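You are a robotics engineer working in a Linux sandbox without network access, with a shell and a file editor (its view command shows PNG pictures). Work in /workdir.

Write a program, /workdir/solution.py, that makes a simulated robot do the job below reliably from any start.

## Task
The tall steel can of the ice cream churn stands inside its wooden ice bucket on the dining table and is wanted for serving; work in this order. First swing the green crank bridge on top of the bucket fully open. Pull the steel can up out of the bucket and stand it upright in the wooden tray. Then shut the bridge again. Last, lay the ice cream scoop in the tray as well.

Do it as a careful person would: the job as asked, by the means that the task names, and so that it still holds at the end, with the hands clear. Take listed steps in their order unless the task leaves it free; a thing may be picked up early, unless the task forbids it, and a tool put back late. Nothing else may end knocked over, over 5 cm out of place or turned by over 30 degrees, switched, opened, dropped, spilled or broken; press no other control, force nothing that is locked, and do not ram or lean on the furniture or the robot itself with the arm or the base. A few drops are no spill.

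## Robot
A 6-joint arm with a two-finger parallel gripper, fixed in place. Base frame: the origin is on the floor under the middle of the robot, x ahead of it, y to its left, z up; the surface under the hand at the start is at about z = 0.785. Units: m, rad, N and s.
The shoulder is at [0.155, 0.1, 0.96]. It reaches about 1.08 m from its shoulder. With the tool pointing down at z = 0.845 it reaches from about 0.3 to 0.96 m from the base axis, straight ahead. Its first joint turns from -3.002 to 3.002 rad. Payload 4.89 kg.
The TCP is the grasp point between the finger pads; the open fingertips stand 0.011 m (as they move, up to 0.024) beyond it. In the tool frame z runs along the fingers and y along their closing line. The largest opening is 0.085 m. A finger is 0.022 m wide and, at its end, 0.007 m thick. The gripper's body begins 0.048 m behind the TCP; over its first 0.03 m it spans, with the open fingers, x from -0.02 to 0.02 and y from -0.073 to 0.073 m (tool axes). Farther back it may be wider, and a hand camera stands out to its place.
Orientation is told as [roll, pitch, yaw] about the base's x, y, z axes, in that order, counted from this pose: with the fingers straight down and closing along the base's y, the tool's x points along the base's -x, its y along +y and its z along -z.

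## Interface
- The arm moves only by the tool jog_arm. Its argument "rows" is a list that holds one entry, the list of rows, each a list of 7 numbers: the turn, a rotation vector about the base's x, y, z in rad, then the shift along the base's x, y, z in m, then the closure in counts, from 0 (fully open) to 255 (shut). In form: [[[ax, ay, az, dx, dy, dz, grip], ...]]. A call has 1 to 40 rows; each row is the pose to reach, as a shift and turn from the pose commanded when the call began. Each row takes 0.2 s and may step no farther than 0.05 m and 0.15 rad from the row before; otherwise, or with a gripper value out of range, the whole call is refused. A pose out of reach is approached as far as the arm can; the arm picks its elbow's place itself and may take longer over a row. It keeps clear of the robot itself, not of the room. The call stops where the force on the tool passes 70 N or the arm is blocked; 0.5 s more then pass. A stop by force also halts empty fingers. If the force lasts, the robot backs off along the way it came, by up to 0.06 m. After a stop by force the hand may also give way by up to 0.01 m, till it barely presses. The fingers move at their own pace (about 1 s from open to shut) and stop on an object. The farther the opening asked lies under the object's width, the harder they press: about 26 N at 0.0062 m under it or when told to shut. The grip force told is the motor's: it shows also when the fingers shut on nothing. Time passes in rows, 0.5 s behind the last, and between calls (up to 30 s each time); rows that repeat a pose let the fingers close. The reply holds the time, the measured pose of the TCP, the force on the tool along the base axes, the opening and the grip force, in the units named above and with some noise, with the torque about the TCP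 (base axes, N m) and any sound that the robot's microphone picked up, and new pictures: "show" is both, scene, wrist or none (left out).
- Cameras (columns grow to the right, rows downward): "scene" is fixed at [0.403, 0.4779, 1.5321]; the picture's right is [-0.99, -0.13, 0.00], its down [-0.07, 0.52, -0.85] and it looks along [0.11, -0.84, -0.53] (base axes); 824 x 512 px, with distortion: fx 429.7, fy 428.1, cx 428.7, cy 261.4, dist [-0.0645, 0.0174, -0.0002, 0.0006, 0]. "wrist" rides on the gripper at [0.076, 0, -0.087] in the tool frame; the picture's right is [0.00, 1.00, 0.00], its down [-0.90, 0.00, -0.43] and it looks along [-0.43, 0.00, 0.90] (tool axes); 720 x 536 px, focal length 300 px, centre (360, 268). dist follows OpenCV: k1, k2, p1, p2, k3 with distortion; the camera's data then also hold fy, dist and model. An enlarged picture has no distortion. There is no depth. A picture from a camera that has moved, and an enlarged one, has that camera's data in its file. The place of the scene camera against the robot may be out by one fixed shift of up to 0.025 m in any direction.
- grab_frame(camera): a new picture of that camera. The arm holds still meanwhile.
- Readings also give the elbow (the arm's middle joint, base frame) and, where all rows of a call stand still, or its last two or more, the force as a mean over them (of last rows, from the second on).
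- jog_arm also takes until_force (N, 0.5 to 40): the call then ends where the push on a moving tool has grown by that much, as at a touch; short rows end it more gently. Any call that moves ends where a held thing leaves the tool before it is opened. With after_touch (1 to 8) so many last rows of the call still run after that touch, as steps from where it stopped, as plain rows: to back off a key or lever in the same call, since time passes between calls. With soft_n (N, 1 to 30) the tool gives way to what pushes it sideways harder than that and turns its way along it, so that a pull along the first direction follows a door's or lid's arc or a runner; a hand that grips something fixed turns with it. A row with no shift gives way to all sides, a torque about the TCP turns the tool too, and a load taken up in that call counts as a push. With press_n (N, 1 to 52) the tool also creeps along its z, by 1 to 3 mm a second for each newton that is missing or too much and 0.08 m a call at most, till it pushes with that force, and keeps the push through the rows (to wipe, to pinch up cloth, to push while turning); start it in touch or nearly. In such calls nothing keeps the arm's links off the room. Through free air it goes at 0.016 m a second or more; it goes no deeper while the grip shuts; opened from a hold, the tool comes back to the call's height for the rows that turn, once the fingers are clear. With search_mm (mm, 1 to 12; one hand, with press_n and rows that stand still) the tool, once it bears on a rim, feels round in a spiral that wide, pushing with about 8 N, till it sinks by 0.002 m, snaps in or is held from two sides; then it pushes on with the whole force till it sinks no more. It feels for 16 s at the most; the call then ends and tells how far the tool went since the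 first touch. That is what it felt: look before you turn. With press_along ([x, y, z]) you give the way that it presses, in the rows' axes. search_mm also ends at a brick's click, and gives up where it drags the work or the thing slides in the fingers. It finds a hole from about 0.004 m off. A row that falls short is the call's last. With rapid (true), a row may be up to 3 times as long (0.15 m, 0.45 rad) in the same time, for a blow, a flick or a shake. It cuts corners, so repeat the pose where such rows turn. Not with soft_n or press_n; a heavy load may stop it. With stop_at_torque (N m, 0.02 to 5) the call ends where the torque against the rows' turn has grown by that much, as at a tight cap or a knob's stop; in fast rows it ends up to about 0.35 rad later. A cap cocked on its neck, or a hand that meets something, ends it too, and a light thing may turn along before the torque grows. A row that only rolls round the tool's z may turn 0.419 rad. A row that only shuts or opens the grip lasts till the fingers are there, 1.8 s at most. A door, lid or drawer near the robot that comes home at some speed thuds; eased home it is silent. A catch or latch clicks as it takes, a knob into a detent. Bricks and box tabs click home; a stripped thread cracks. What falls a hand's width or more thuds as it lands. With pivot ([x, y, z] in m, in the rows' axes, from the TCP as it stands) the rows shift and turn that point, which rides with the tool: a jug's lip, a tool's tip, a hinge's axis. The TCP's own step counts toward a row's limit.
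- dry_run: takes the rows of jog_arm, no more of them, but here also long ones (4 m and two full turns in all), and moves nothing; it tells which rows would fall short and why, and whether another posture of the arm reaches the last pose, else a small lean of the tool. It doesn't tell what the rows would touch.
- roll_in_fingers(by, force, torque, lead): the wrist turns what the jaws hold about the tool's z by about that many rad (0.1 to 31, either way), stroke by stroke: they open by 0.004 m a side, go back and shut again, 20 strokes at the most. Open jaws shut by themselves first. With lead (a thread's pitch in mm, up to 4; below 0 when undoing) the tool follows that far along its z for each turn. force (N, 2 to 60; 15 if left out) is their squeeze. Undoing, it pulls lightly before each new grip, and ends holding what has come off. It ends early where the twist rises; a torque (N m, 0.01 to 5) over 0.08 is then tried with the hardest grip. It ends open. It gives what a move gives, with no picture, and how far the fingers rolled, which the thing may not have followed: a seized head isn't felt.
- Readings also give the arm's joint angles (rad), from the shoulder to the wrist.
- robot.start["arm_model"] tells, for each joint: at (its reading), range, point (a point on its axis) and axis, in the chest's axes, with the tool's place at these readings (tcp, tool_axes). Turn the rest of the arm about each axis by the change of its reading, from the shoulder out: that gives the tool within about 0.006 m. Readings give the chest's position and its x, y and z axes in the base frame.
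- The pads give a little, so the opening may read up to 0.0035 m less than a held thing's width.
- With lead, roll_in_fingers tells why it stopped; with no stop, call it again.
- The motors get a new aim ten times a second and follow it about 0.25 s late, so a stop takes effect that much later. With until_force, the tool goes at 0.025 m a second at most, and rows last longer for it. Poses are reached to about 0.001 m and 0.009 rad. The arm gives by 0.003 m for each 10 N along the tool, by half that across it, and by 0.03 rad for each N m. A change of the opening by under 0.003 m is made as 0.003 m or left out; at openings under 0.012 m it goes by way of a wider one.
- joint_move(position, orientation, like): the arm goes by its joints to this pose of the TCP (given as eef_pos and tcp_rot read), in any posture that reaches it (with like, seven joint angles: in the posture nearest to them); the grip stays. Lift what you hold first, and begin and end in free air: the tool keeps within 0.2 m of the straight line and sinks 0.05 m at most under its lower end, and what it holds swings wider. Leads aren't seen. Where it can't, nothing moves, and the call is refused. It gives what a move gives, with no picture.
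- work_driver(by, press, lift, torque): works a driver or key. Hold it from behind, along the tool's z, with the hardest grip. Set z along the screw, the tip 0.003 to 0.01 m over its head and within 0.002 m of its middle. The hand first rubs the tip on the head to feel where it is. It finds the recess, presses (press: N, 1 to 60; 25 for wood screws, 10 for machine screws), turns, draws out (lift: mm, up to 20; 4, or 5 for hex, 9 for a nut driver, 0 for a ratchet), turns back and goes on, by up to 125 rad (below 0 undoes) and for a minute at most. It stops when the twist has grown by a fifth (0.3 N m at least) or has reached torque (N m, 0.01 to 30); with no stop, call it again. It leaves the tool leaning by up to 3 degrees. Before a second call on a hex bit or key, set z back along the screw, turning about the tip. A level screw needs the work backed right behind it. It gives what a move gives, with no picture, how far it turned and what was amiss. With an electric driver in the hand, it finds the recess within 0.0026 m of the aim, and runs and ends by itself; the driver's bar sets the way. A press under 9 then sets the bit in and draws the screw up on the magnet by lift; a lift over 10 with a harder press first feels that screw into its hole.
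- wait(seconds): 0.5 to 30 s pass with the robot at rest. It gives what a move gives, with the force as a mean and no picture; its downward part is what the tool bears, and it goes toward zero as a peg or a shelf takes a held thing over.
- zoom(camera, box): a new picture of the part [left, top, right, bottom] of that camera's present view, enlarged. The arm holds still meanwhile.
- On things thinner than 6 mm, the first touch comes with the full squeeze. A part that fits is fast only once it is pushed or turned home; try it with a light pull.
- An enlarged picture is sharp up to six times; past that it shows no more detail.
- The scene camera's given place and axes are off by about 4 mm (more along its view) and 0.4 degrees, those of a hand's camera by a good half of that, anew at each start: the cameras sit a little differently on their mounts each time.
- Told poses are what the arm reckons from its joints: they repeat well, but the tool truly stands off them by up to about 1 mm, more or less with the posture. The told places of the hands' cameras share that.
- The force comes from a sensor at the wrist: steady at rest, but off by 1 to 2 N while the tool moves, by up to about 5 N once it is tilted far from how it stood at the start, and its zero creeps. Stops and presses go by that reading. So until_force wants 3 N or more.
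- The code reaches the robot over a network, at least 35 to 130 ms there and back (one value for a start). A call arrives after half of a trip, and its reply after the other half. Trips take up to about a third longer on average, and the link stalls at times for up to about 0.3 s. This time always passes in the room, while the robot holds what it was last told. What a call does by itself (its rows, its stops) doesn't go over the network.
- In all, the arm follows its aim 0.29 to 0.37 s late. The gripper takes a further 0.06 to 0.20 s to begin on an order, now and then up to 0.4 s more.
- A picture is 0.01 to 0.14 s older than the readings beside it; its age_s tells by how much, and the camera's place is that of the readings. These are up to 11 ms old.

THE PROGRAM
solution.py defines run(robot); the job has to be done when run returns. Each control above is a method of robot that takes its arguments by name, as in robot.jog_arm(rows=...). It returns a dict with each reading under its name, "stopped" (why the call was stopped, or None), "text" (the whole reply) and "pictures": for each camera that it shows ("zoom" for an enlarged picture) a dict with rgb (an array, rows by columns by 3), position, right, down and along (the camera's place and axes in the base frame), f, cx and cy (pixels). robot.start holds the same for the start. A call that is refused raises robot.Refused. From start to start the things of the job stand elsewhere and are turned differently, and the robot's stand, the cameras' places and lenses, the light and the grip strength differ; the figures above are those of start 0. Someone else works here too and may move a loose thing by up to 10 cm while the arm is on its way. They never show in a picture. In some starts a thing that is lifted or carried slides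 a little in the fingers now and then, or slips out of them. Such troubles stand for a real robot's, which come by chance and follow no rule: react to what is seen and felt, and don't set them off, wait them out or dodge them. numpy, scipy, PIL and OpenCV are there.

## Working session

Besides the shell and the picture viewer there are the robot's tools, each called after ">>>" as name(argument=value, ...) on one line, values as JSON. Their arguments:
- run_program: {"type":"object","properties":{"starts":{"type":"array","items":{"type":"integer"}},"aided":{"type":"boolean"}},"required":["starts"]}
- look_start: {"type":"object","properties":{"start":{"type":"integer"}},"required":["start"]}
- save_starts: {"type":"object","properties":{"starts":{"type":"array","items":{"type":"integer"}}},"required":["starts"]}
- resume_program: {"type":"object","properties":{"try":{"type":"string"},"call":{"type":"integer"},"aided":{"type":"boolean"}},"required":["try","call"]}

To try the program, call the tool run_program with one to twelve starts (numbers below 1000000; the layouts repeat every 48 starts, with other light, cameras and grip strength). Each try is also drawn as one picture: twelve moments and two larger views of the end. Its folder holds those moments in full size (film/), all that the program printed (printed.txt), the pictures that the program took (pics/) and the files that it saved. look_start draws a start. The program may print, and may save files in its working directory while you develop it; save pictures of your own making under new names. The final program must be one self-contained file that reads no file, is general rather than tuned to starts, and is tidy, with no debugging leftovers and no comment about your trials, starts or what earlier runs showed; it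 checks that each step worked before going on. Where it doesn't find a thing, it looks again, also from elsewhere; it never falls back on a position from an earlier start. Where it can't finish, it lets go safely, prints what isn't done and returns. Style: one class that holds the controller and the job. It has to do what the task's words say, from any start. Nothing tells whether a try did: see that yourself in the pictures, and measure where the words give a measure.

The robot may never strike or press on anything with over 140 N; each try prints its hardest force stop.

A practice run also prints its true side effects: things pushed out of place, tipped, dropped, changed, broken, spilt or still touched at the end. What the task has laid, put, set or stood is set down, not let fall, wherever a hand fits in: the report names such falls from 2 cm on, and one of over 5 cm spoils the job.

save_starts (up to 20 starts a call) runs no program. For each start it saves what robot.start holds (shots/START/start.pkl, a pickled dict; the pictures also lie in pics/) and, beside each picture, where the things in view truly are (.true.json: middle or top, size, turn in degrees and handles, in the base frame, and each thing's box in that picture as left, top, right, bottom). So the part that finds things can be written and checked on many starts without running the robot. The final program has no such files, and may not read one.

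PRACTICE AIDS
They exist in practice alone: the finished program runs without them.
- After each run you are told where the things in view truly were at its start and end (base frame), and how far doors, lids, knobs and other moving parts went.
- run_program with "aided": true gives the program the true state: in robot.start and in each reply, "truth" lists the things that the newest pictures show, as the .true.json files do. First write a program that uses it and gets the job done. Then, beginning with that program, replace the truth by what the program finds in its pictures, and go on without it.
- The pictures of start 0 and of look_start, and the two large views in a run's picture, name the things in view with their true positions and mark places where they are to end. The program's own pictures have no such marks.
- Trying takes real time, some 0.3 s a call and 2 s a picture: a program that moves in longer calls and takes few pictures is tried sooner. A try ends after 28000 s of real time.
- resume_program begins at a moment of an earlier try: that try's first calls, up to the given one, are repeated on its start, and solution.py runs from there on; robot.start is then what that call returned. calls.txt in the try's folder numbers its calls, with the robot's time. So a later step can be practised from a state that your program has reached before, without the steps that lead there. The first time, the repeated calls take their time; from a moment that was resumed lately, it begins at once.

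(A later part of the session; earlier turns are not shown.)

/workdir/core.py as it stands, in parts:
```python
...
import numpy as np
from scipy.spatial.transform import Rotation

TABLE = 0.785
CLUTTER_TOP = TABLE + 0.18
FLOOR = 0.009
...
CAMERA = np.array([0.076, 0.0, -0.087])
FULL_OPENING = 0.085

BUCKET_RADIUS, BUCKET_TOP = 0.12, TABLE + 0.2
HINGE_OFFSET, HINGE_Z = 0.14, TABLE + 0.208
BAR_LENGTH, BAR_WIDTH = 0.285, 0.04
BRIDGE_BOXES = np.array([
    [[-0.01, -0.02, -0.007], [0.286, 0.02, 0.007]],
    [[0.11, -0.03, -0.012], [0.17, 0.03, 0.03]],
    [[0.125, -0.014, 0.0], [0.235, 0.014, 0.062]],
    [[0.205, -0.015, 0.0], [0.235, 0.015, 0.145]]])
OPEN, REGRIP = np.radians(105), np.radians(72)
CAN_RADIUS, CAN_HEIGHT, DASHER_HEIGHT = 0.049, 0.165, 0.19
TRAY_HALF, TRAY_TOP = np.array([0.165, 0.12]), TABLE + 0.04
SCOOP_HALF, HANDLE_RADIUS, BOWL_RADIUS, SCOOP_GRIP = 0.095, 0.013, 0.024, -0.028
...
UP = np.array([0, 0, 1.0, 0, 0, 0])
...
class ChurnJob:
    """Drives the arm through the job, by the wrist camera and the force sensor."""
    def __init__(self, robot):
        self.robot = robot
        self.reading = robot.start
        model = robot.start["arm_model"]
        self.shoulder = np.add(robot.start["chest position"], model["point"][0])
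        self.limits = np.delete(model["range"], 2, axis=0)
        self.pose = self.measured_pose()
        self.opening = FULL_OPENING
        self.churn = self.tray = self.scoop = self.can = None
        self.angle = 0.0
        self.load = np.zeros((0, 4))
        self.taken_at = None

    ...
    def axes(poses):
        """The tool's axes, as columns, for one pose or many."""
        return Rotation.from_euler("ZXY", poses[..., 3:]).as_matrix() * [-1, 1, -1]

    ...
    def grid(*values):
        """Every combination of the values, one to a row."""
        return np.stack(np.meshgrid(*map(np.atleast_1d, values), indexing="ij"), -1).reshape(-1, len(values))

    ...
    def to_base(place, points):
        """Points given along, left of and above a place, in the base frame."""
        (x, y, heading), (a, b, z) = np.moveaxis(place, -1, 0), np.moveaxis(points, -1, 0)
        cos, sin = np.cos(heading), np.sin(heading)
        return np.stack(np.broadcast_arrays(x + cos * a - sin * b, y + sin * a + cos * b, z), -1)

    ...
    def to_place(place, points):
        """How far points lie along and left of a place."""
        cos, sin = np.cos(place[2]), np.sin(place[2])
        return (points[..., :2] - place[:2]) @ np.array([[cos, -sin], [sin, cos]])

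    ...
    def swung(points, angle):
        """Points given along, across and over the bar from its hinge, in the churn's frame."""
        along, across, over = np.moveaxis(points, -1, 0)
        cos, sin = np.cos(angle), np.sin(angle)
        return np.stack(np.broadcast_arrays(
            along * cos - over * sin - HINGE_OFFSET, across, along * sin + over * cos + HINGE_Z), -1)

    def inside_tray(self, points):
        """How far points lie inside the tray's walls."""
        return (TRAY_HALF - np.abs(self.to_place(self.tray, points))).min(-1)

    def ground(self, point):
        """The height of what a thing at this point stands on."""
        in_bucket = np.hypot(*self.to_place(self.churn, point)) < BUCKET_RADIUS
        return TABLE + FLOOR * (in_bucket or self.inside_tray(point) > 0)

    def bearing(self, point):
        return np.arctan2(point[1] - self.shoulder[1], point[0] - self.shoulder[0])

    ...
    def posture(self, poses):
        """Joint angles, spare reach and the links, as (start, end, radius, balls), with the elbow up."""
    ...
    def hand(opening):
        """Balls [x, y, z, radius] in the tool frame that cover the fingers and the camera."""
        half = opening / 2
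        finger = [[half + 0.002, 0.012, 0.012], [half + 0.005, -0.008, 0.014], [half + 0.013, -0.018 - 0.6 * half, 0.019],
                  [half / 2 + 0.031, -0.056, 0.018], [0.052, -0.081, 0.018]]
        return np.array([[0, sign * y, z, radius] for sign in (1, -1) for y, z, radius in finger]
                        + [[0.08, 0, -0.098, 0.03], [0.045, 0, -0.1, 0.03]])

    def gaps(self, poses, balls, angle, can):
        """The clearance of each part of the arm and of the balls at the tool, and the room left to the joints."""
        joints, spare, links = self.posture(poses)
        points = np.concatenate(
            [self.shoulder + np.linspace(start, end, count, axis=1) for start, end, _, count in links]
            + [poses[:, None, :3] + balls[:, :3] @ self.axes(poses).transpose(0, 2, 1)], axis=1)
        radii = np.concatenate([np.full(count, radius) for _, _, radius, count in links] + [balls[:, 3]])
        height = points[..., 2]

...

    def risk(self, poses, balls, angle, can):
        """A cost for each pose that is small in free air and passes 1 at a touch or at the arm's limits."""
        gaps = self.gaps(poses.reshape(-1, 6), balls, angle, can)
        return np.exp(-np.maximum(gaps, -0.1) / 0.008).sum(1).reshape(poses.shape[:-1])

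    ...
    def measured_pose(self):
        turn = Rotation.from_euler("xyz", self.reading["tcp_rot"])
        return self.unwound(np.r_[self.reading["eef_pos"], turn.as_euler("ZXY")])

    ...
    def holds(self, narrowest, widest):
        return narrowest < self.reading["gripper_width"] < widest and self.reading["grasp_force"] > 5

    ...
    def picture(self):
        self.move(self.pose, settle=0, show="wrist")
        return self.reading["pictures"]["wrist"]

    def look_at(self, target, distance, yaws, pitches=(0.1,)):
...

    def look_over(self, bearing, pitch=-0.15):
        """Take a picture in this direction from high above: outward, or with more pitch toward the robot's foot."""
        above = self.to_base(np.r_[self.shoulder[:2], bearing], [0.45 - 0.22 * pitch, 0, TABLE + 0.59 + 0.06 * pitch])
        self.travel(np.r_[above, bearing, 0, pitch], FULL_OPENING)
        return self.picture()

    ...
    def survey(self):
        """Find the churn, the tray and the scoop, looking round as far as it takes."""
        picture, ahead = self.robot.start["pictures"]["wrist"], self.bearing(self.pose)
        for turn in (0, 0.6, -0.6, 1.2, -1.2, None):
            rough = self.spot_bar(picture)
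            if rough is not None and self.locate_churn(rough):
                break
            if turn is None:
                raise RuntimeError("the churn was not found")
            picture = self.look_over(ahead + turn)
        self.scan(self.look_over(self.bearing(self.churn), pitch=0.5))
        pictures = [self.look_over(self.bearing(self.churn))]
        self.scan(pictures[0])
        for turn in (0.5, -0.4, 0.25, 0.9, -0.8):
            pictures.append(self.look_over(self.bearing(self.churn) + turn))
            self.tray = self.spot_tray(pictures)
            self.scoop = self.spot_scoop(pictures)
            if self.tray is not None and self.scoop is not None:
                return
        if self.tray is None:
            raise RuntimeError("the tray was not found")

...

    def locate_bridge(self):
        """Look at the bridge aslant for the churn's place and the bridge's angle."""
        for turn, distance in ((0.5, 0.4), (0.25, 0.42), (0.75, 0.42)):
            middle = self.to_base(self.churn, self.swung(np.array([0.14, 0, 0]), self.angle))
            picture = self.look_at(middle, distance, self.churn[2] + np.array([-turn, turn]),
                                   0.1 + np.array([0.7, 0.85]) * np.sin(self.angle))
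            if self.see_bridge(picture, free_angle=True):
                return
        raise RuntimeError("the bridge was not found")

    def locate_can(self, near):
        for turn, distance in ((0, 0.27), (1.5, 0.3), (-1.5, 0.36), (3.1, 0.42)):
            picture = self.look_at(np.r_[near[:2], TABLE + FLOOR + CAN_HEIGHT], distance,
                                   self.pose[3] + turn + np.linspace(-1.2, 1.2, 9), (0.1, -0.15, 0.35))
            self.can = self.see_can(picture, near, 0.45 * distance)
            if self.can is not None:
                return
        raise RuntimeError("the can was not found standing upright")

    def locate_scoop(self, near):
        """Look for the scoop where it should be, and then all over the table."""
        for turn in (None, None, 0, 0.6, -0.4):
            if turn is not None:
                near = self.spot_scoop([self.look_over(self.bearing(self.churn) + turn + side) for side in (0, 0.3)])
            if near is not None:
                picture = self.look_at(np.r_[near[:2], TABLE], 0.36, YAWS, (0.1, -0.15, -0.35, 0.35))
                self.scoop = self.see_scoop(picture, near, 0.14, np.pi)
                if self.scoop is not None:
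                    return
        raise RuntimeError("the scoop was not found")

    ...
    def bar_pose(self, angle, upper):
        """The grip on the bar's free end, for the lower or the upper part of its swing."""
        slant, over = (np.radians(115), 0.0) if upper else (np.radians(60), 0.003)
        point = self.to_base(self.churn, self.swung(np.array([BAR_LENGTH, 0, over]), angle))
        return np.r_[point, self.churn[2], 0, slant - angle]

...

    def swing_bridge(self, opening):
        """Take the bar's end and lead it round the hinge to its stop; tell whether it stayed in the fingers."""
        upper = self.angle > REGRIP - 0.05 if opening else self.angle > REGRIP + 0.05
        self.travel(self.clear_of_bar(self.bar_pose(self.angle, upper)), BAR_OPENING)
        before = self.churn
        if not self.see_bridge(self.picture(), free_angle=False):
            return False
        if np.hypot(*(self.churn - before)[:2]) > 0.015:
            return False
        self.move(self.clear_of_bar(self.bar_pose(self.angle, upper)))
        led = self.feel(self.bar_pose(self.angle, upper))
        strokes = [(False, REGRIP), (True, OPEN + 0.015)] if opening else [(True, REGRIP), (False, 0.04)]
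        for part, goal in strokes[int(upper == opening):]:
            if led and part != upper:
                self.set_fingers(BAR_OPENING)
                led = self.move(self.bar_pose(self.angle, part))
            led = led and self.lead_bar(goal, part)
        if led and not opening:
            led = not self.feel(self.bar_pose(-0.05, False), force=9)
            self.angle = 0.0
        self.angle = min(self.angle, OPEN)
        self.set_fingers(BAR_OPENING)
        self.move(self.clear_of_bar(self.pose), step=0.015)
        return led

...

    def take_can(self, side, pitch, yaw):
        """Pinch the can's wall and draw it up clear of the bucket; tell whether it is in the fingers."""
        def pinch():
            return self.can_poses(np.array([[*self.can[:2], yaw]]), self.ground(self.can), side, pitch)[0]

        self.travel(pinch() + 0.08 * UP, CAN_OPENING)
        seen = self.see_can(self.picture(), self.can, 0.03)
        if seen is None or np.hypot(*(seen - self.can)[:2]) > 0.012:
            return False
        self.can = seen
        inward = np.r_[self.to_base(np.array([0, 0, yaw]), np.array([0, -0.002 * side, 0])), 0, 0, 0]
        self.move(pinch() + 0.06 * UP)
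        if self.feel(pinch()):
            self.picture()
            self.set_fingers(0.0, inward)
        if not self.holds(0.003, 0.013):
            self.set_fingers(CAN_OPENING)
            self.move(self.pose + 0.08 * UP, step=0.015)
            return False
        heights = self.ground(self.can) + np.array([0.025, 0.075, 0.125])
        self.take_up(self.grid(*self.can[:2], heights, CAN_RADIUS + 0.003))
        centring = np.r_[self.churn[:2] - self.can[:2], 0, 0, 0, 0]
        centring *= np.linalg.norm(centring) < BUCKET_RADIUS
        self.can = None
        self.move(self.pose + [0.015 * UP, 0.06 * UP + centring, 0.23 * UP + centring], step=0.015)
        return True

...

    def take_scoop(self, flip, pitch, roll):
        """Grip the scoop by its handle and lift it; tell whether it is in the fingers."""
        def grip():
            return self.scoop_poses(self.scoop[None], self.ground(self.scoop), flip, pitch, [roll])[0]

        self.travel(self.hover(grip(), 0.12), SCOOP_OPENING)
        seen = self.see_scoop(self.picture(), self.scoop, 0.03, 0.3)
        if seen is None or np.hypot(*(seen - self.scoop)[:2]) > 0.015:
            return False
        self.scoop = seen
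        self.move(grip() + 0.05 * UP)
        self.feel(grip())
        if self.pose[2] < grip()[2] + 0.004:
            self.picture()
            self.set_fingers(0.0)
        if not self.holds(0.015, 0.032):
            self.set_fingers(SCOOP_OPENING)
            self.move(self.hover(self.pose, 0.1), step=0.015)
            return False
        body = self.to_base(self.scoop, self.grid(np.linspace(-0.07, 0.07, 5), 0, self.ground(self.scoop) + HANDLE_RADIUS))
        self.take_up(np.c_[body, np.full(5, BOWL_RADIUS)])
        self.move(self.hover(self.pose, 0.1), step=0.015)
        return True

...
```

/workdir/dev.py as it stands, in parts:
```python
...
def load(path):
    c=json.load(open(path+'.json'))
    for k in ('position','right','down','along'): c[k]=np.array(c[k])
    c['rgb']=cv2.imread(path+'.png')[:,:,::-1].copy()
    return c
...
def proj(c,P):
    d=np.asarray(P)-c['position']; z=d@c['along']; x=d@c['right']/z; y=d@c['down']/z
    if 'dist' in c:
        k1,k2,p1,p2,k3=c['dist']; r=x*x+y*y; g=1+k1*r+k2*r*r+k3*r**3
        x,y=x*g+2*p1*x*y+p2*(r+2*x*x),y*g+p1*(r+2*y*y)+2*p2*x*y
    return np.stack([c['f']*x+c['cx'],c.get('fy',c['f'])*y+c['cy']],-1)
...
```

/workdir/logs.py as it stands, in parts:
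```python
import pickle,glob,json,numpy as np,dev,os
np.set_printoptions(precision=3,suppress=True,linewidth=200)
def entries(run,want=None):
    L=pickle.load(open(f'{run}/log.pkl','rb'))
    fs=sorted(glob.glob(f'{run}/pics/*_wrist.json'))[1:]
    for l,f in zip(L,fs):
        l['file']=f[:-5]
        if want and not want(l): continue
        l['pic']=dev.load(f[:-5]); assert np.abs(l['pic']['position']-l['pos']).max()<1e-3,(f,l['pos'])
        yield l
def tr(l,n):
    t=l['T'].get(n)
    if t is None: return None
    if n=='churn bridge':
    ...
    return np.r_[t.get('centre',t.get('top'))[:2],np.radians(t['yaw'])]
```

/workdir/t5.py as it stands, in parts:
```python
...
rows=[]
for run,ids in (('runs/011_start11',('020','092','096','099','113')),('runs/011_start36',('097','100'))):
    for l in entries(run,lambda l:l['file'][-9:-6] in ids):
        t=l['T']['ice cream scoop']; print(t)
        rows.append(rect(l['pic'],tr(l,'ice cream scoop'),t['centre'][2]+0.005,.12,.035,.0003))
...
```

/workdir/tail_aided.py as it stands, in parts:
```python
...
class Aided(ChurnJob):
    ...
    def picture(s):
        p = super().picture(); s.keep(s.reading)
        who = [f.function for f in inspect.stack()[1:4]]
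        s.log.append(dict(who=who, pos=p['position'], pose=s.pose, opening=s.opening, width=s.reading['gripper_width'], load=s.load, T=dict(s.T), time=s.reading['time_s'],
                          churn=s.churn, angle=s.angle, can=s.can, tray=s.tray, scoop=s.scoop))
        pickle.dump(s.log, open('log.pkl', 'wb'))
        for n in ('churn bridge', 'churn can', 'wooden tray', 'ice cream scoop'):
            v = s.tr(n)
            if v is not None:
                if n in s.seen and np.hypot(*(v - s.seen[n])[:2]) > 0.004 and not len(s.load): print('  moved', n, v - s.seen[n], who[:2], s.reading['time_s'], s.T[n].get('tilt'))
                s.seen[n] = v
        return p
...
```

View /workdir/m1.png

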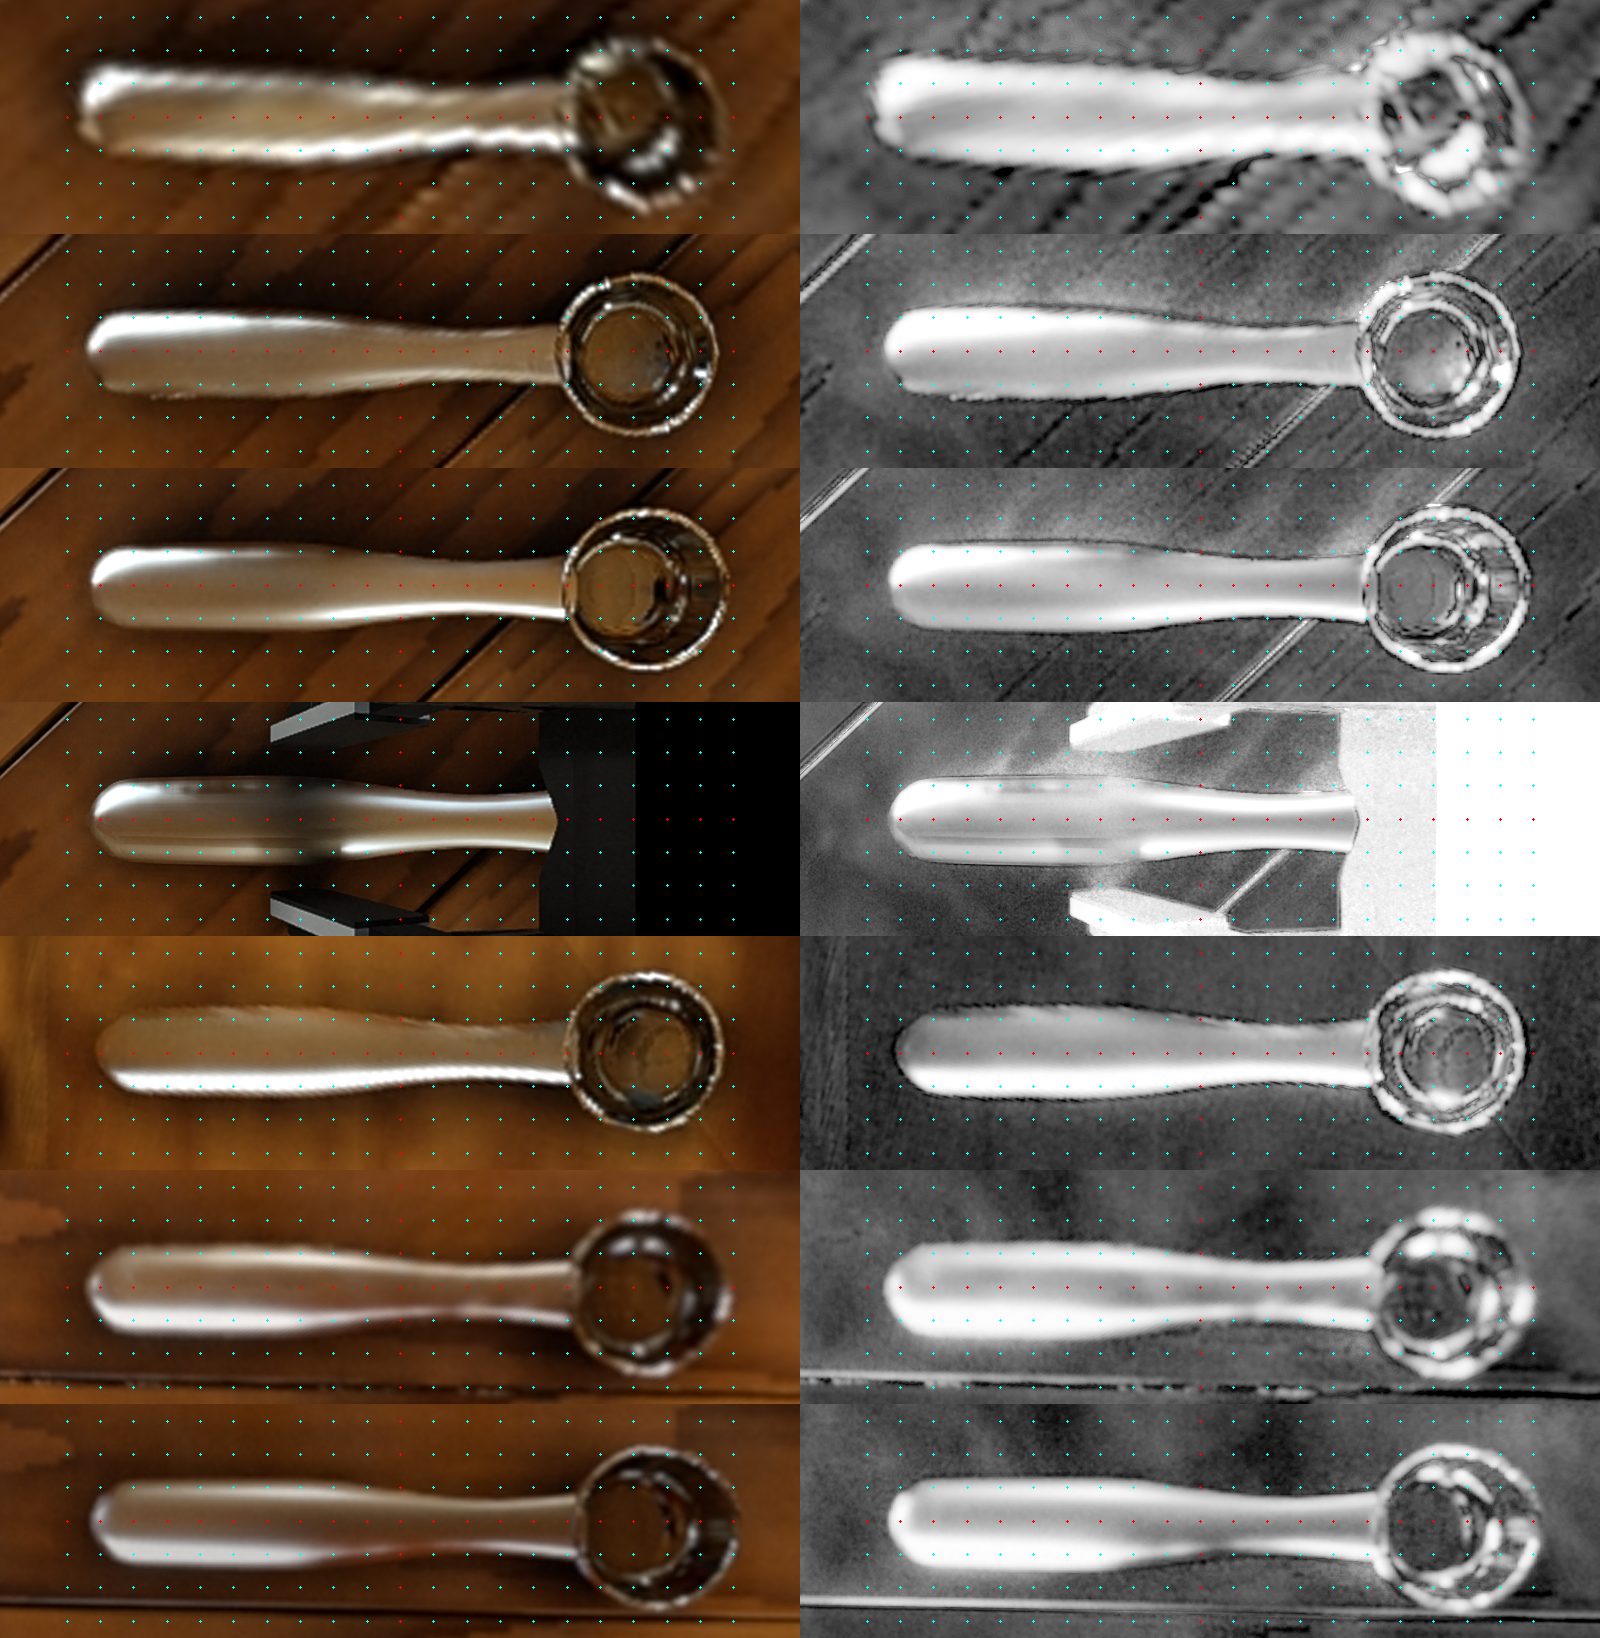

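```bash
cd /workdir && cat > vis.txt <<'E'
    # ------------------------------------------------------------------ seeing

    @staticmethod
    def known_shapes():
        """Each thing's outline, as rows of [point, outward normal], and how it shows in a colour layer."""
        def rectangle(middle, length, width):
            return np.array([[middle + at * length, side * width, 0, 0, side, 0]
                             for side in (1, -1) for at in np.linspace(-0.95, 0.95, 14)]
                            + [[middle + side * length, at * width, 0, side, 0, 0]
                               for side in (1, -1) for at in np.linspace(-0.8, 0.8, 8)])

        def circle(middle, radius, height, turns):
            normals = np.c_[np.cos(turns), np.sin(turns), 0 * turns]
            return np.c_[radius * normals + [middle, 0, height], normals]

        along = np.linspace(-0.08, 0.04, 13)
        widths = np.interp(along, [-0.08, -0.05, -0.03, 0, 0.02], [0.011, 0.013, 0.0125, 0.009, 0.0075])
        scoop = np.r_[[[at, side * width, HANDLE_RADIUS, 0, side, 0] for side in (1, -1) for at, width in zip(along, widths)],
                      circle(-0.084, 0.01, HANDLE_RADIUS, np.linspace(2.2, 4.1, 5)),
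                      circle(SCOOP_HALF - BOWL_RADIUS, BOWL_RADIUS, 2 * HANDLE_RADIUS, np.linspace(-2.4, 2.4, 15))]
        rim = circle(0, CAN_RADIUS - 0.0025, CAN_HEIGHT, np.linspace(0, 2 * np.pi, 60, endpoint=False)) * [1, 1, 1, -1, -1, 1]
        return {
            "bar": dict(edges=rectangle(HINGE_OFFSET + 0.001, 0.145, BAR_WIDTH / 2), depth=0.012, reach=(0.015, 0.002)),
            "tray": dict(edges=rectangle(0, *TRAY_HALF + 0.01) + [0, 0, 0.02, 0, 0, 0], depth=0.04, reach=(0.02, 0.004)),
            "scoop": dict(edges=scoop, depth=0, reach=(0.006, 0.0025)),
            "can": dict(edges=rim, depth=0, reach=(0.0025, 0.0025))}

    def develop(self, picture):
        """Add the camera's matrix and, for each thing, a layer that shows it and is blank behind the robot."""
        lens = np.array([[picture["f"], 0, picture["cx"] - 0.5], [0, picture["f"], picture["cy"] - 0.5], [0, 0, 1]])
        matrix = lens @ np.array([picture["right"], picture["down"], picture["along"]])
        rows, columns = picture["rgb"].shape[:2]
        rays = self.grid(np.arange(1.5, columns, 4), np.arange(1.5, rows, 4), 1) @ np.linalg.inv(matrix).T
        centres, radii = self.body(self.pose[None], np.r_[self.hand(self.reading["gripper_width"]), self.load])[:2]
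        centres = centres[0] - picture["position"]
        tangents = (centres ** 2).sum(1) - (1.15 * radii) ** 2
        hidden = rays @ centres[tangents > 0].T > np.outer(np.linalg.norm(rays, axis=1), np.sqrt(tangents[tangents > 0]))
        blank = np.where(hidden.any(1), np.float32("nan"), np.float32(0)).reshape(-1, len(range(2, rows, 4))).T
        blank = cv2.resize(blank, (columns, rows), interpolation=cv2.INTER_NEAREST)
        red, green, blue = np.moveaxis(cv2.GaussianBlur(picture["rgb"].astype(np.float32), (0, 0), 0.7), -1, 0) + 8 + blank
        return dict(picture, lens=lens, matrix=matrix, blank=blank,
                    bar=np.clip(np.log(green / np.maximum(red, blue)) / 0.2, 0, 1),
                    tray=np.log(np.maximum(green - blue, 0) + 10) / 0.6,
                    scoop=np.log(blue / red) / 0.5,
                    can=np.log(green + blue) / 0.9)

    @staticmethod
    def sample(picture, layer, points):
        """A layer's values where the points appear; not a number where they are out of sight."""
        seen = (points - picture["position"]) @ picture["matrix"].T
        pixels = seen[..., 1::-1] / np.maximum(seen[..., 2:], 1e-6)
        return map_coordinates(picture[layer], np.moveaxis(pixels, -1, 0), order=1, cval=np.nan)

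    def placed(self, thing, places, points):
        """Points of a thing in the base frame, for each of its places; the bar's places end with its angle."""
        if thing == "bar":
            return self.to_base(places[:, None, :3], self.swung(points, places[:, 3:]))
        ground = np.full(len(places), TABLE) if thing == "tray" else self.ground(places)
        return self.to_base(places[:, None, :3], points) + ground[:, None, None] * UP[:3]

    def match(self, pictures, thing, places, reach):
        """How clearly, from -1 to 1, each point of the thing's outline shows as an edge, for each place."""
        edges, depth = self.shapes[thing]["edges"], self.shapes[thing]["depth"]
        points = self.placed(thing, places, edges[:, :3])
        ups, tangents = (self.placed(thing, places, edges[:, :3] + offset) - points
                         for offset in (UP[:3], np.cross(UP[:3], edges[:, 3:])))
        drops = []
        for picture in pictures:
            view = picture["position"] - points
            outward = np.cross(tangents, view) * np.sign((view * ups).sum(-1, keepdims=True))
            outward *= reach / np.linalg.norm(outward, axis=-1, keepdims=True).clip(1e-9)
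            rim = points + depth / 2 * ups * np.sign((outward * ups).sum(-1, keepdims=True))
            drops.append(self.sample(picture, thing, rim - outward) - self.sample(picture, thing, rim + outward))
        return np.tanh(1.5 * np.concatenate(drops, axis=1))

    def find(self, pictures, thing, near, span, turn=np.pi, angles=0.0):
        """Search round a place for a thing, coarsely and then finely; give its place, or None if it is not seen."""
        coarse, fine = self.shapes[thing]["reach"]
        size = np.linalg.norm(self.shapes[thing]["edges"][:, :2], axis=1)
        steps = np.array([coarse, coarse, min(turn, 1.5 * coarse / size.max()), 0.08 * (np.size(angles) > 1)])
        shifts, turns = (np.arange(-(extent // step), extent // step + 1) * step
                         for extent, step in ((span, coarse), (turn, steps[2] + 1e-9)))
        spots = self.grid(near[0] + shifts, near[1] + shifts, 0, 0)
        poses = self.grid(0, 0, near[2] + turns, angles)
        places = (self.likely(pictures, thing, spots, 24000 // len(poses))[:, None] + poses).reshape(-1, 4)
        random = np.random.default_rng(0)
        for shrink in 0.75 ** np.arange(12):
            scores = np.concatenate([np.nansum(self.match(pictures, thing, part, max(coarse * shrink, fine)) - 0.25, axis=1)
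                                     for part in np.array_split(places, len(places) // 2000 + 1)])
            scores -= 0.5 * np.hypot(*(places[:, :2] - near[:2]).T) / span
            best = places[np.argsort(-scores)[:24]]
            places = np.r_[best, np.repeat(best, 12, axis=0) + random.normal(size=(12 * len(best), 4)) * steps * shrink / 2]
        drops = self.match(pictures, thing, best[:1], max(fine, coarse / 3)).reshape(len(pictures), -1)
        self.quality = (np.isfinite(drops).mean(), np.nanmean(drops) if np.isfinite(drops).any() else 0)
        return best[0]

    def likely(self, pictures, thing, spots, count):
        """The spots, so many at most, where the thing's layer stands out most from its surroundings."""
        if len(spots) <= count:
            return spots
        edges = self.shapes[thing]["edges"]
        middle = np.array([HINGE_OFFSET * (thing == "bar"), 0, edges[0, 2]])
        around = np.array([[1, 0, 0], [0, 1, 0], [-1, 0, 0], [0, -1, 0]]) * 1.6 * np.abs(edges[:, 1]).max()
        points = self.placed(thing, spots, middle + np.r_[[[0, 0, 0]], around])
        values = np.array([self.sample(picture, thing, points) for picture in pictures])
        return spots[np.argsort(-np.nansum(values[..., :1] - values[..., 1:], axis=(0, 2)))[:count]]

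    def note_obstacles(self, left, right):
        """Match two pictures taken side by side, and keep the points that stand up from the table."""
        base = np.subtract(right["position"], left["position"])
        across = base / np.linalg.norm(base)
        down = np.cross(left["along"], across)
        matrix = left["lens"] @ np.array([across, down, np.cross(across, down)])

        def level(picture, layer):
            return cv2.warpPerspective(picture[layer], matrix @ np.linalg.inv(picture["matrix"]), picture[layer].shape[1::-1])

        matcher = cv2.StereoSGBM_create(0, 96, 5, P1=300, P2=2400, uniquenessRatio=10, disp12MaxDiff=1,
                                        speckleWindowSize=150, speckleRange=2)
        padded = [np.pad(level(picture, "rgb"), ((0, 0), (96, 0), (0, 0))) for picture in (left, right)]
        shifts = matcher.compute(*padded)[:, 96:] / 16
        rows, columns = np.nonzero((shifts > 10) & np.isfinite(level(left, "blank")))
        shifts = shifts[rows, columns]
        partners = np.round(columns - shifts).astype(int)
        sound = (partners > 8) & np.isfinite(level(right, "blank")[rows, partners.clip(0)])
        depths = left["f"] * np.linalg.norm(base) / shifts
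        points = left["position"] + np.c_[columns, rows, np.ones(len(rows))] @ np.linalg.inv(matrix).T * depths[:, None]
        sound &= (points[:, 2] > TRAY_TOP + 0.02) & (np.hypot(*self.to_place(self.churn, points).T) > 0.18)
        sound &= np.hypot(*(points - self.shoulder)[:, :2].T) > 0.1
        points, areas = points[sound], (depths[sound] / left["f"]) ** 2
        cells = np.unique(np.floor(points / 0.015) @ [1e6, 1e3, 1], return_inverse=True)[1]
        means = np.stack([np.bincount(cells, column) for column in points.T], -1) / np.bincount(cells)[:, None]
        self.obstacles = cKDTree(np.r_[self.obstacles.data, means[np.bincount(cells, areas) > 0.3 * 0.015 ** 2]])

E
python - <<'E'
s=open('core.py').read()
s=s.replace("from scipy.spatial.transform import Rotation\n","from scipy.ndimage import map_coordinates\nfrom scipy.spatial import cKDTree\nfrom scipy.spatial.transform import Rotation\n")
s=s.replace("    #VISION\n\n",open('vis.txt').read())
s=s.replace("OPEN, REGRIP = np.radians(105), np.radians(72)","OPEN, REGRIP = np.radians(105), np.radians(70)")
s=s.replace("(np.radians(60), 0.003)","(np.radians(50), 0.003)")
s=s.replace("""        self.pose = self.measured_pose()
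        self.opening = FULL_OPENING
""","""        self.limits[4, 1] = WRIST_FOLD
        self.shapes = self.known_shapes()
        self.obstacles = cKDTree(np.zeros((0, 3)))
        self.pose = self.measured_pose()
        self.opening = FULL_OPENING
""")
s=s.replace("FULL_OPENING = 0.085\n","FULL_OPENING, WRIST_FOLD = 0.085, 2.6\n")
a=s.index("    def ground(self, point):"); b=s.index("    def bearing")
s=s[:a]+'''    def ground(self, points):
        """The height of what a thing at each point stands on."""
        in_bucket = np.linalg.norm(self.to_place(self.churn, points), axis=-1) < BUCKET_RADIUS
        return TABLE + FLOOR * (in_bucket | (self.tray is not None and self.inside_tray(points) > 0))

'''+s[b:]
a=s.index("    def gaps(self"); b=s.index("    def risk(self")
s=s[:a]+'''    def body(self, poses, balls):
        """Centres and radii of balls that cover the arm and what is at the tool, the joint angles and the spare reach."""
        joints, spare, links = self.posture(poses)
        points = np.concatenate(
            [self.shoulder + np.linspace(start, end, count, axis=1) for start, end, _, count in links]
            + [poses[:, None, :3] + balls[:, :3] @ self.axes(poses).transpose(0, 2, 1)], axis=1)
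        radii = np.concatenate([np.full(count, radius) for _, _, radius, count in links] + [balls[:, 3]])
        return points, radii, joints, spare

    def gaps(self, poses, balls, angle, can):
        """The clearance of each part of the arm and of the balls at the tool, and the room left to the joints."""
        points, radii, joints, spare = self.body(poses, balls)
        height = points[..., 2]

        def beside(distance, top):
            return np.hypot(np.maximum(distance, 0), np.maximum(height - top, 0))

        def around(point):
            return np.linalg.norm(points[..., :2] - point[:2], axis=-1)

        solid = [self.obstacles.query(points, distance_upper_bound=0.11)[0]]
        if self.churn is not None:
            solid.append(beside(np.abs(around(self.churn) - BUCKET_RADIUS), BUCKET_TOP) - 0.005)
            along, across = np.moveaxis(self.to_place(self.churn, points) + [HINGE_OFFSET, 0], -1, 0)
            cos, sin, over = np.cos(angle), np.sin(angle), height - HINGE_Z
            on_bar = np.stack([along * cos + over * sin, across, over * cos - along * sin], -1)
            solid += [np.linalg.norm(on_bar - np.clip(on_bar, *box), axis=-1) for box in BRIDGE_BOXES]
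        if self.tray is not None:
            solid.append(beside(np.abs(self.inside_tray(points) + 0.005), TRAY_TOP) - 0.005)
        if can is not None:
            solid.append(beside(around(can) - CAN_RADIUS, TABLE + FLOOR + DASHER_HEIGHT))
        camera = np.linalg.norm(points[:, FOREARM_BALLS] - points[:, CAMERA_BALL, None], axis=-1).min(1) - 0.065
        flying = 0.022 + 0.07 * ((height - radii)[:, -len(balls):].min(1) - CLUTTER_TOP)
        stops = 0.25 * np.minimum(joints - self.limits[:, 0], self.limits[:, 1] - joints)
        return np.c_[np.min(solid, 0) - radii, camera, flying, stops, 2 * spare - 0.002,
                     np.hypot(*(poses[:, :2] - self.shoulder[:2]).T) - 0.24]

'''+s[b:]
s=s.replace("FULL_OPENING, WRIST_FOLD","FOREARM_BALLS, CAMERA_BALL = slice(11, 26), 45\nFULL_OPENING, WRIST_FOLD")
s=s.replace('''        return self.reading["pictures"]["wrist"]
''','''        return self.develop(self.reading["pictures"]["wrist"])
''')
open('core.py','w').write(s)
E
cat > ev.py <<'E'
"""offline checks of the vision on logged pictures"""
import sys,time,pickle,warnings
from logs import *
import core,importlib
from core import *
class R:
    def __init__(s,st): s.start=pickle.load(open(f'shots/{st%48}/start.pkl','rb'))
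def job(st): return ChurnJob(R(st))
def at(j,l):
    j.pose=l['pose']; j.reading=dict(gripper_width=l['width']); j.load=l['load']; j.churn=tr(l,'churn bridge'); j.tray=tr(l,'wooden tray')
    j.angle=np.radians(l['T']['churn bridge']['now'])
    return j.develop(l['pic'])
def wrap(a,p=2*np.pi): return (a+p/2)%p-p/2
def err(got,true,p=2*np.pi):
    d=ChurnJob.to_place(true,got)*1000
    return '%5.1f %5.1f %5.1f'%(*d,np.degrees(wrap(got[2]-true[2],p)))
E
cat > t6.py <<'E'
from ev import *
ims=[]
for run,st in (('runs/011_start11',11),('runs/011_start36',36)):
    j=job(st)
    for l in entries(run):
        p=at(j,l); w=l['who']; n=l['file'][-9:-6]; t=time.time(); T=lambda k:tr(l,k); rs=np.random.default_rng(1); off=np.array([0.02,-0.03,0.1])
        def show(k,got,true,per=2*np.pi): print(st,n,w[:2],k,err(got,true,per),'%.1f'%np.degrees(got[3]-(j.angle if k=='bar' else 0)),'vis %.2f q %.2f'%j.quality,'%.1fs'%(time.time()-t))
        if 'locate_churn' in w: show('bar',j.find([p],'bar',j.churn+off,0.1),j.churn,np.pi)
        if 'locate_bridge' in w: show('bar',j.find([p],'bar',j.churn+off,0.1,0.4,np.linspace(0,OPEN,16)),j.churn)
        if 'swing_bridge' in w: show('bar',j.find([p],'bar',j.churn+off/10,0.05,0.1,j.angle),j.churn)
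        if 'locate_can' in w or 'take_can' in w: show('can',j.find([p],'can',T('churn can')+off,0.12,0),T('churn can'))
        if 'locate_scoop' in w or 'take_scoop' in w: show('scoop',j.find([p],'scoop',T('ice cream scoop')+off,0.14),T('ice cream scoop'))
        if 'carry' in w: show('tray',j.find([p],'tray',j.tray+off/10,0.12,0.5),j.tray,np.pi)
        if w[0]=='look_over' and l['pose'][5]<0:
            show('tray',j.find([p],'tray',j.churn,0.8,np.pi/2),j.tray,np.pi); show('scoop',j.find([p],'scoop',j.churn,0.8),T('ice cream scoop'))
        if st==11 and n in ('002','005','024','048','059','096','106','113'):
            im=p['rgb'][...,::-1].copy(); im[np.isnan(p['blank'])]//=2; im[np.isnan(p['blank']),0]+=100; ims.append(cv2.resize(im,(480,357)))
cv2.imwrite('m1.png',np.vstack([np.hstack(ims[:4]),np.hstack(ims[4:])]))
E
python t6.py
```

```text
11 002 ['look_at', 'locate_churn'] bar   0.9   0.0  -0.5 0.0 vis 1.00 q 0.62 0.2s
11 012 ['look_over', 'survey'] tray  -0.5  -2.3   1.1 0.0 vis 0.75 q 0.78 0.3s
11 012 ['look_over', 'survey'] scoop -533.6 262.5 120.5 0.0 vis 0.87 q 0.74 0.7s
11 020 ['look_over', 'survey'] tray  -1.7   0.4  -0.0 0.0 vis 1.00 q 0.73 0.3s
11 020 ['look_over', 'survey'] scoop 744.3  97.3  20.8 0.0 vis 1.00 q 0.61 0.7s
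11 024 ['swing_bridge', 'open_bridge'] bar   4.2  -4.3   2.4 0.0 vis 1.00 q 0.40 0.0s
11 042 ['look_at', 'locate_bridge'] bar   4.0  12.1   3.5 2.2 vis 1.00 q 0.84 0.3s
11 044 ['look_at', 'locate_can'] can  -0.8  -0.7   5.7 0.0 vis 1.00 q 0.99 0.2s
11 048 ['take_can', 'serve_can'] can  -1.4  -1.7   5.7 0.0 vis 0.47 q 0.99 0.2s
11 052 ['take_can', 'serve_can'] can  -1.6  -1.6   5.7 0.0 vis 0.58 q 0.99 0.2s
11 059 ['carry', 'serve_can'] tray  -2.7  -2.0   0.3 0.0 vis 0.48 q 0.88 0.0s
11 067 ['look_at', 'locate_can'] can  -1.3  -0.1   5.7 0.0 vis 1.00 q 0.98 0.2s
11 070 ['look_at', 'locate_bridge'] bar   3.2   2.6   0.8 1.9 vis 1.00 q 0.84 0.3s
11 072 ['swing_bridge', 'shut_bridge'] bar   0.4  -2.3  -0.5 0.0 vis 1.00 q 0.74 0.0s
11 090 ['look_at', 'locate_bridge'] bar   1.3   4.0   1.9 40.7 vis 1.00 q 0.57 0.2s
11 092 ['look_at', 'locate_scoop'] scoop  -1.9   0.5   0.0 0.0 vis 1.00 q 0.91 0.3s
11 096 ['take_scoop', 'serve_scoop'] scoop  -0.1   1.1   0.5 0.0 vis 1.00 q 0.93 0.3s
11 099 ['take_scoop', 'serve_scoop'] scoop  -1.3   0.8   0.9 0.0 vis 0.54 q 0.94 0.3s
11 106 ['carry', 'serve_scoop'] tray   3.6   2.0   1.6 0.0 vis 0.36 q 0.99 0.0s
11 113 ['look_at', 'locate_scoop'] scoop   1.6  -0.4   0.2 0.0 vis 1.00 q 0.98 0.3s
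36 002 ['look_at', 'locate_churn'] bar   0.5   1.4   0.5 0.0 vis 1.00 q 0.54 0.2s
36 013 ['look_over', 'survey'] tray  -0.5  -5.4   0.7 0.0 vis 0.91 q 0.85 0.3s
36 013 ['look_over', 'survey'] scoop -682.7 514.0 138.6 0.0 vis 1.00 q 0.73 0.5s
36 021 ['look_over', 'survey'] tray   6.2  -2.3   0.6 0.0 vis 0.82 q 0.95 0.3s
36 021 ['look_over', 'survey'] scoop 453.7 -147.1 -30.3 0.0 vis 1.00 q 0.77 0.5s
36 025 ['swing_bridge', 'open_bridge'] bar   3.3  -4.3   2.1 0.0 vis 1.00 q 0.40 0.0s
36 043 ['look_at', 'locate_bridge'] bar   4.0  -7.4  -3.7 5.1 vis 1.00 q 0.84 0.2s
36 045 ['look_at', 'locate_can'] can   0.3  -1.1   5.7 0.0 vis 1.00 q 0.98 0.1s
36 048 ['take_can', 'serve_can'] can   2.7  -1.4   5.7 0.0 vis 0.67 q 0.96 0.2s
36 052 ['take_can', 'serve_can'] can   4.5  -1.2   5.7 0.0 vis 0.57 q 0.90 0.1s
36 061 ['carry', 'serve_can'] tray  -5.7  -7.0   0.8 0.0 vis 0.41 q 0.81 0.0s
36 069 ['look_at', 'locate_can'] can   0.5   1.9   5.7 0.0 vis 1.00 q 0.93 0.1s
36 073 ['look_at', 'locate_bridge'] bar   3.9  -9.5  -4.3 5.0 vis 1.00 q 0.85 0.2s
36 076 ['swing_bridge', 'shut_bridge'] bar   0.2   3.2   0.8 0.0 vis 1.00 q 0.79 0.0s
36 095 ['look_at', 'locate_bridge'] bar   0.2   4.5   2.0 38.9 vis 1.00 q 0.55 0.2s
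36 097 ['look_at', 'locate_scoop'] scoop   0.2   1.0   0.6 0.0 vis 1.00 q 0.89 0.3s
36 100 ['take_scoop', 'serve_scoop'] scoop   1.8   1.2   0.0 0.0 vis 1.00 q 0.93 0.3s
36 107 ['look_at', 'locate_scoop'] scoop  -2.0   1.2   0.4 0.0 vis 1.00 q 0.90 0.3s
36 109 ['take_scoop', 'serve_scoop'] scoop   0.6   1.2   0.2 0.0 vis 1.00 q 0.96 0.3s
36 116 ['look_at', 'locate_scoop'] scoop  -2.0   1.1   0.4 0.0 vis 1.00 q 0.90 0.3s
36 118 ['take_scoop', 'serve_scoop'] scoop   0.7   1.0   0.1 0.0 vis 1.00 q 0.96 0.3s
36 125 ['look_at', 'locate_scoop'] scoop  -1.3   1.0   0.4 0.0 vis 1.00 q 0.94 0.3s
36 127 ['take_scoop', 'serve_scoop'] scoop   0.6   1.3   0.4 0.0 vis 1.00 q 0.90 0.3s
36 134 ['look_at', 'locate_scoop'] scoop  -2.6   1.3   0.5 0.0 vis 1.00 q 0.88 0.3s
36 136 ['take_scoop', 'serve_scoop'] scoop   0.5   1.2   0.2 0.0 vis 1.00 q 0.96 0.3s
36 143 ['look_at', 'locate_scoop'] scoop  -0.7   1.2  -0.0 0.0 vis 1.00 q 0.83 0.3s
36 146 ['take_scoop', 'serve_scoop'] scoop   0.3   1.0   0.4 0.0 vis 1.00 q 0.93 0.3s
```

View /workdir/m1.png

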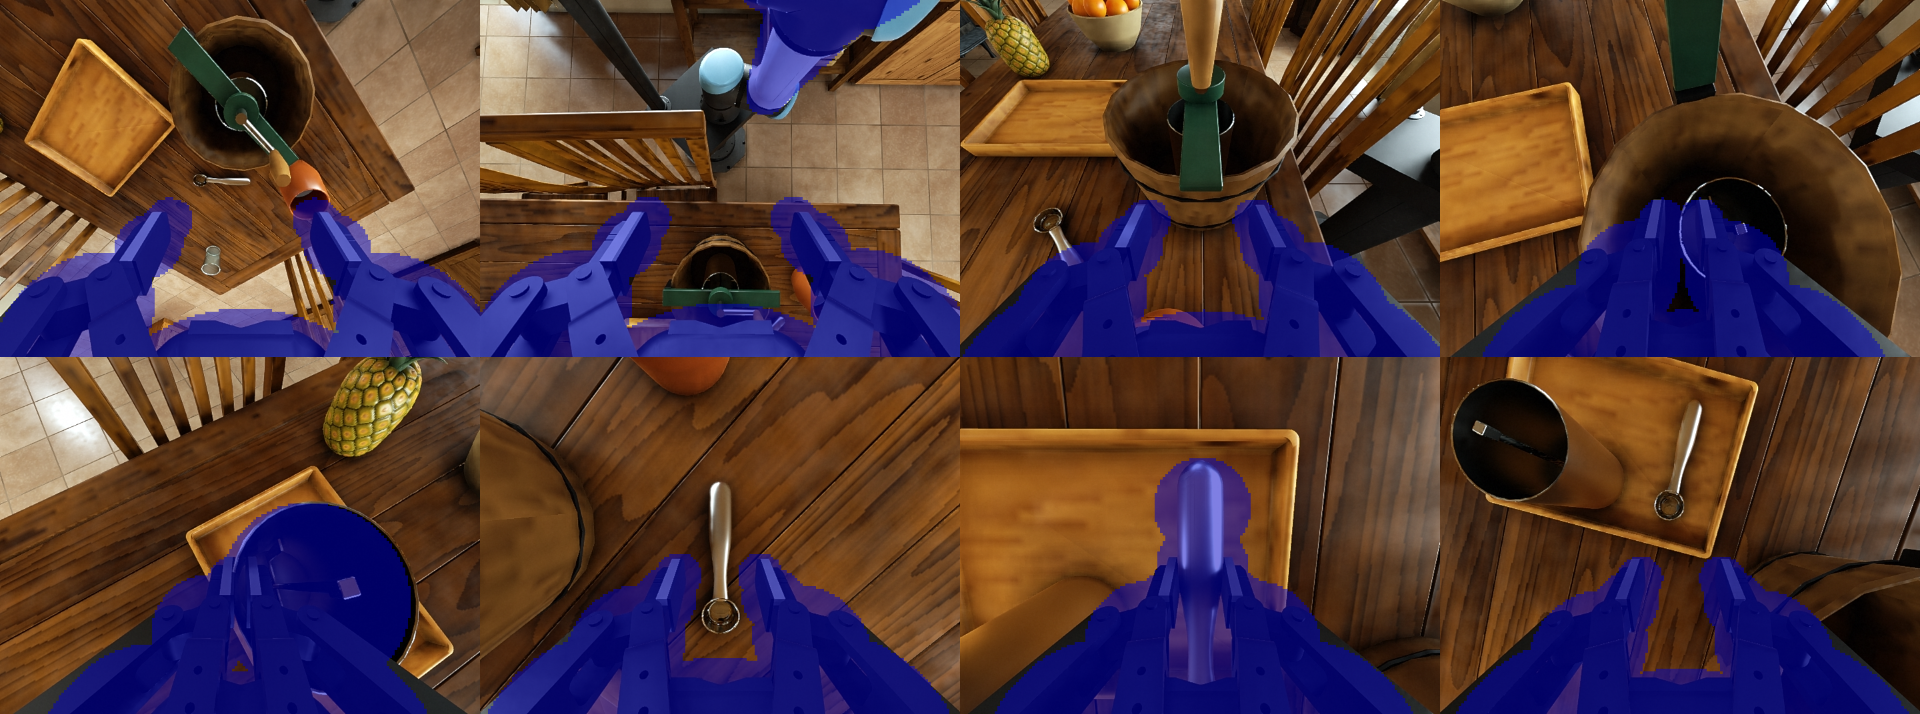

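```bash
cd /workdir && cat >> ev.py <<'E'
def draw(j,p,thing,place,col=(255,255,0),im=None,k=1):
    if im is None: im=cv2.resize(p['rgb'][...,::-1],None,fx=k,fy=k,interpolation=cv2.INTER_CUBIC); im=(255*(im/255.)**0.7).astype(np.uint8)
    e=j.shapes[thing]['edges']; d=j.shapes[thing]['depth']
    for dz in {-d/2,d/2}:
        P=j.placed(thing,np.r_[place,0][None,:4],e[:,:3]+[0,0,dz])[0]
        for q in dev.proj(p,P): cv2.circle(im,tuple(int(x) for x in (q*k-0.5)*16),16,col,-1,cv2.LINE_AA,4)
    return im
def crop(im,c,h):
    im=np.pad(im,((h,h),(h,h),(0,0))); x,y=np.clip(c,0,np.array(im.shape[1::-1])-2*h).astype(int); return im[y:y+2*h,x:x+2*h]
E
cat > t7.py <<'E'
from ev import *
ims=[]
for run,st in (('runs/011_start11',11),('runs/011_start36',36)):
    j=job(st)
    for l in entries(run):
        w=l['who']
        if w[0]=='look_over' and l['pose'][5]<0:
            p=at(j,l); g=j.find([p],'scoop',j.churn,0.8); q=j.quality
            g2=j.find([p],'scoop',tr(l,'ice cream scoop'),0.01,0.1); print(q,j.quality)
            im=draw(j,p,'scoop',g,(0,0,255)); draw(j,p,'scoop',g2,im=im); ims.append(cv2.resize(im,(640,640)))
j=job(11)
for l in entries('runs/011_start11',lambda l:l['file'][-9:-6] in ('002','024','042','072','090')):
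    p=at(j,l); pl=np.r_[j.churn,j.angle]; im=draw(j,p,'bar',pl,k=2)
    c=dev.proj(p,j.placed('bar',pl[None],np.array([[0.14,0,0]]))[0,0])*2
    ims.append(crop(im,c,320))
cv2.imwrite('m1.png',np.vstack([np.hstack(ims[i:i+3]) for i in (0,3,6)]))
E
python t7.py
```

```text
(np.float64(0.8695652173913043), np.float32(0.73996705)) (np.float64(1.0), np.float32(0.41779613))
(np.float64(1.0), np.float32(0.6146319)) (np.float64(1.0), np.float32(0.5573145))
(np.float64(1.0), np.float32(0.734404)) (np.float64(1.0), np.float32(0.65028006))
(np.float64(1.0), np.float32(0.77192944)) (np.float64(1.0), np.float32(0.7171432))
```

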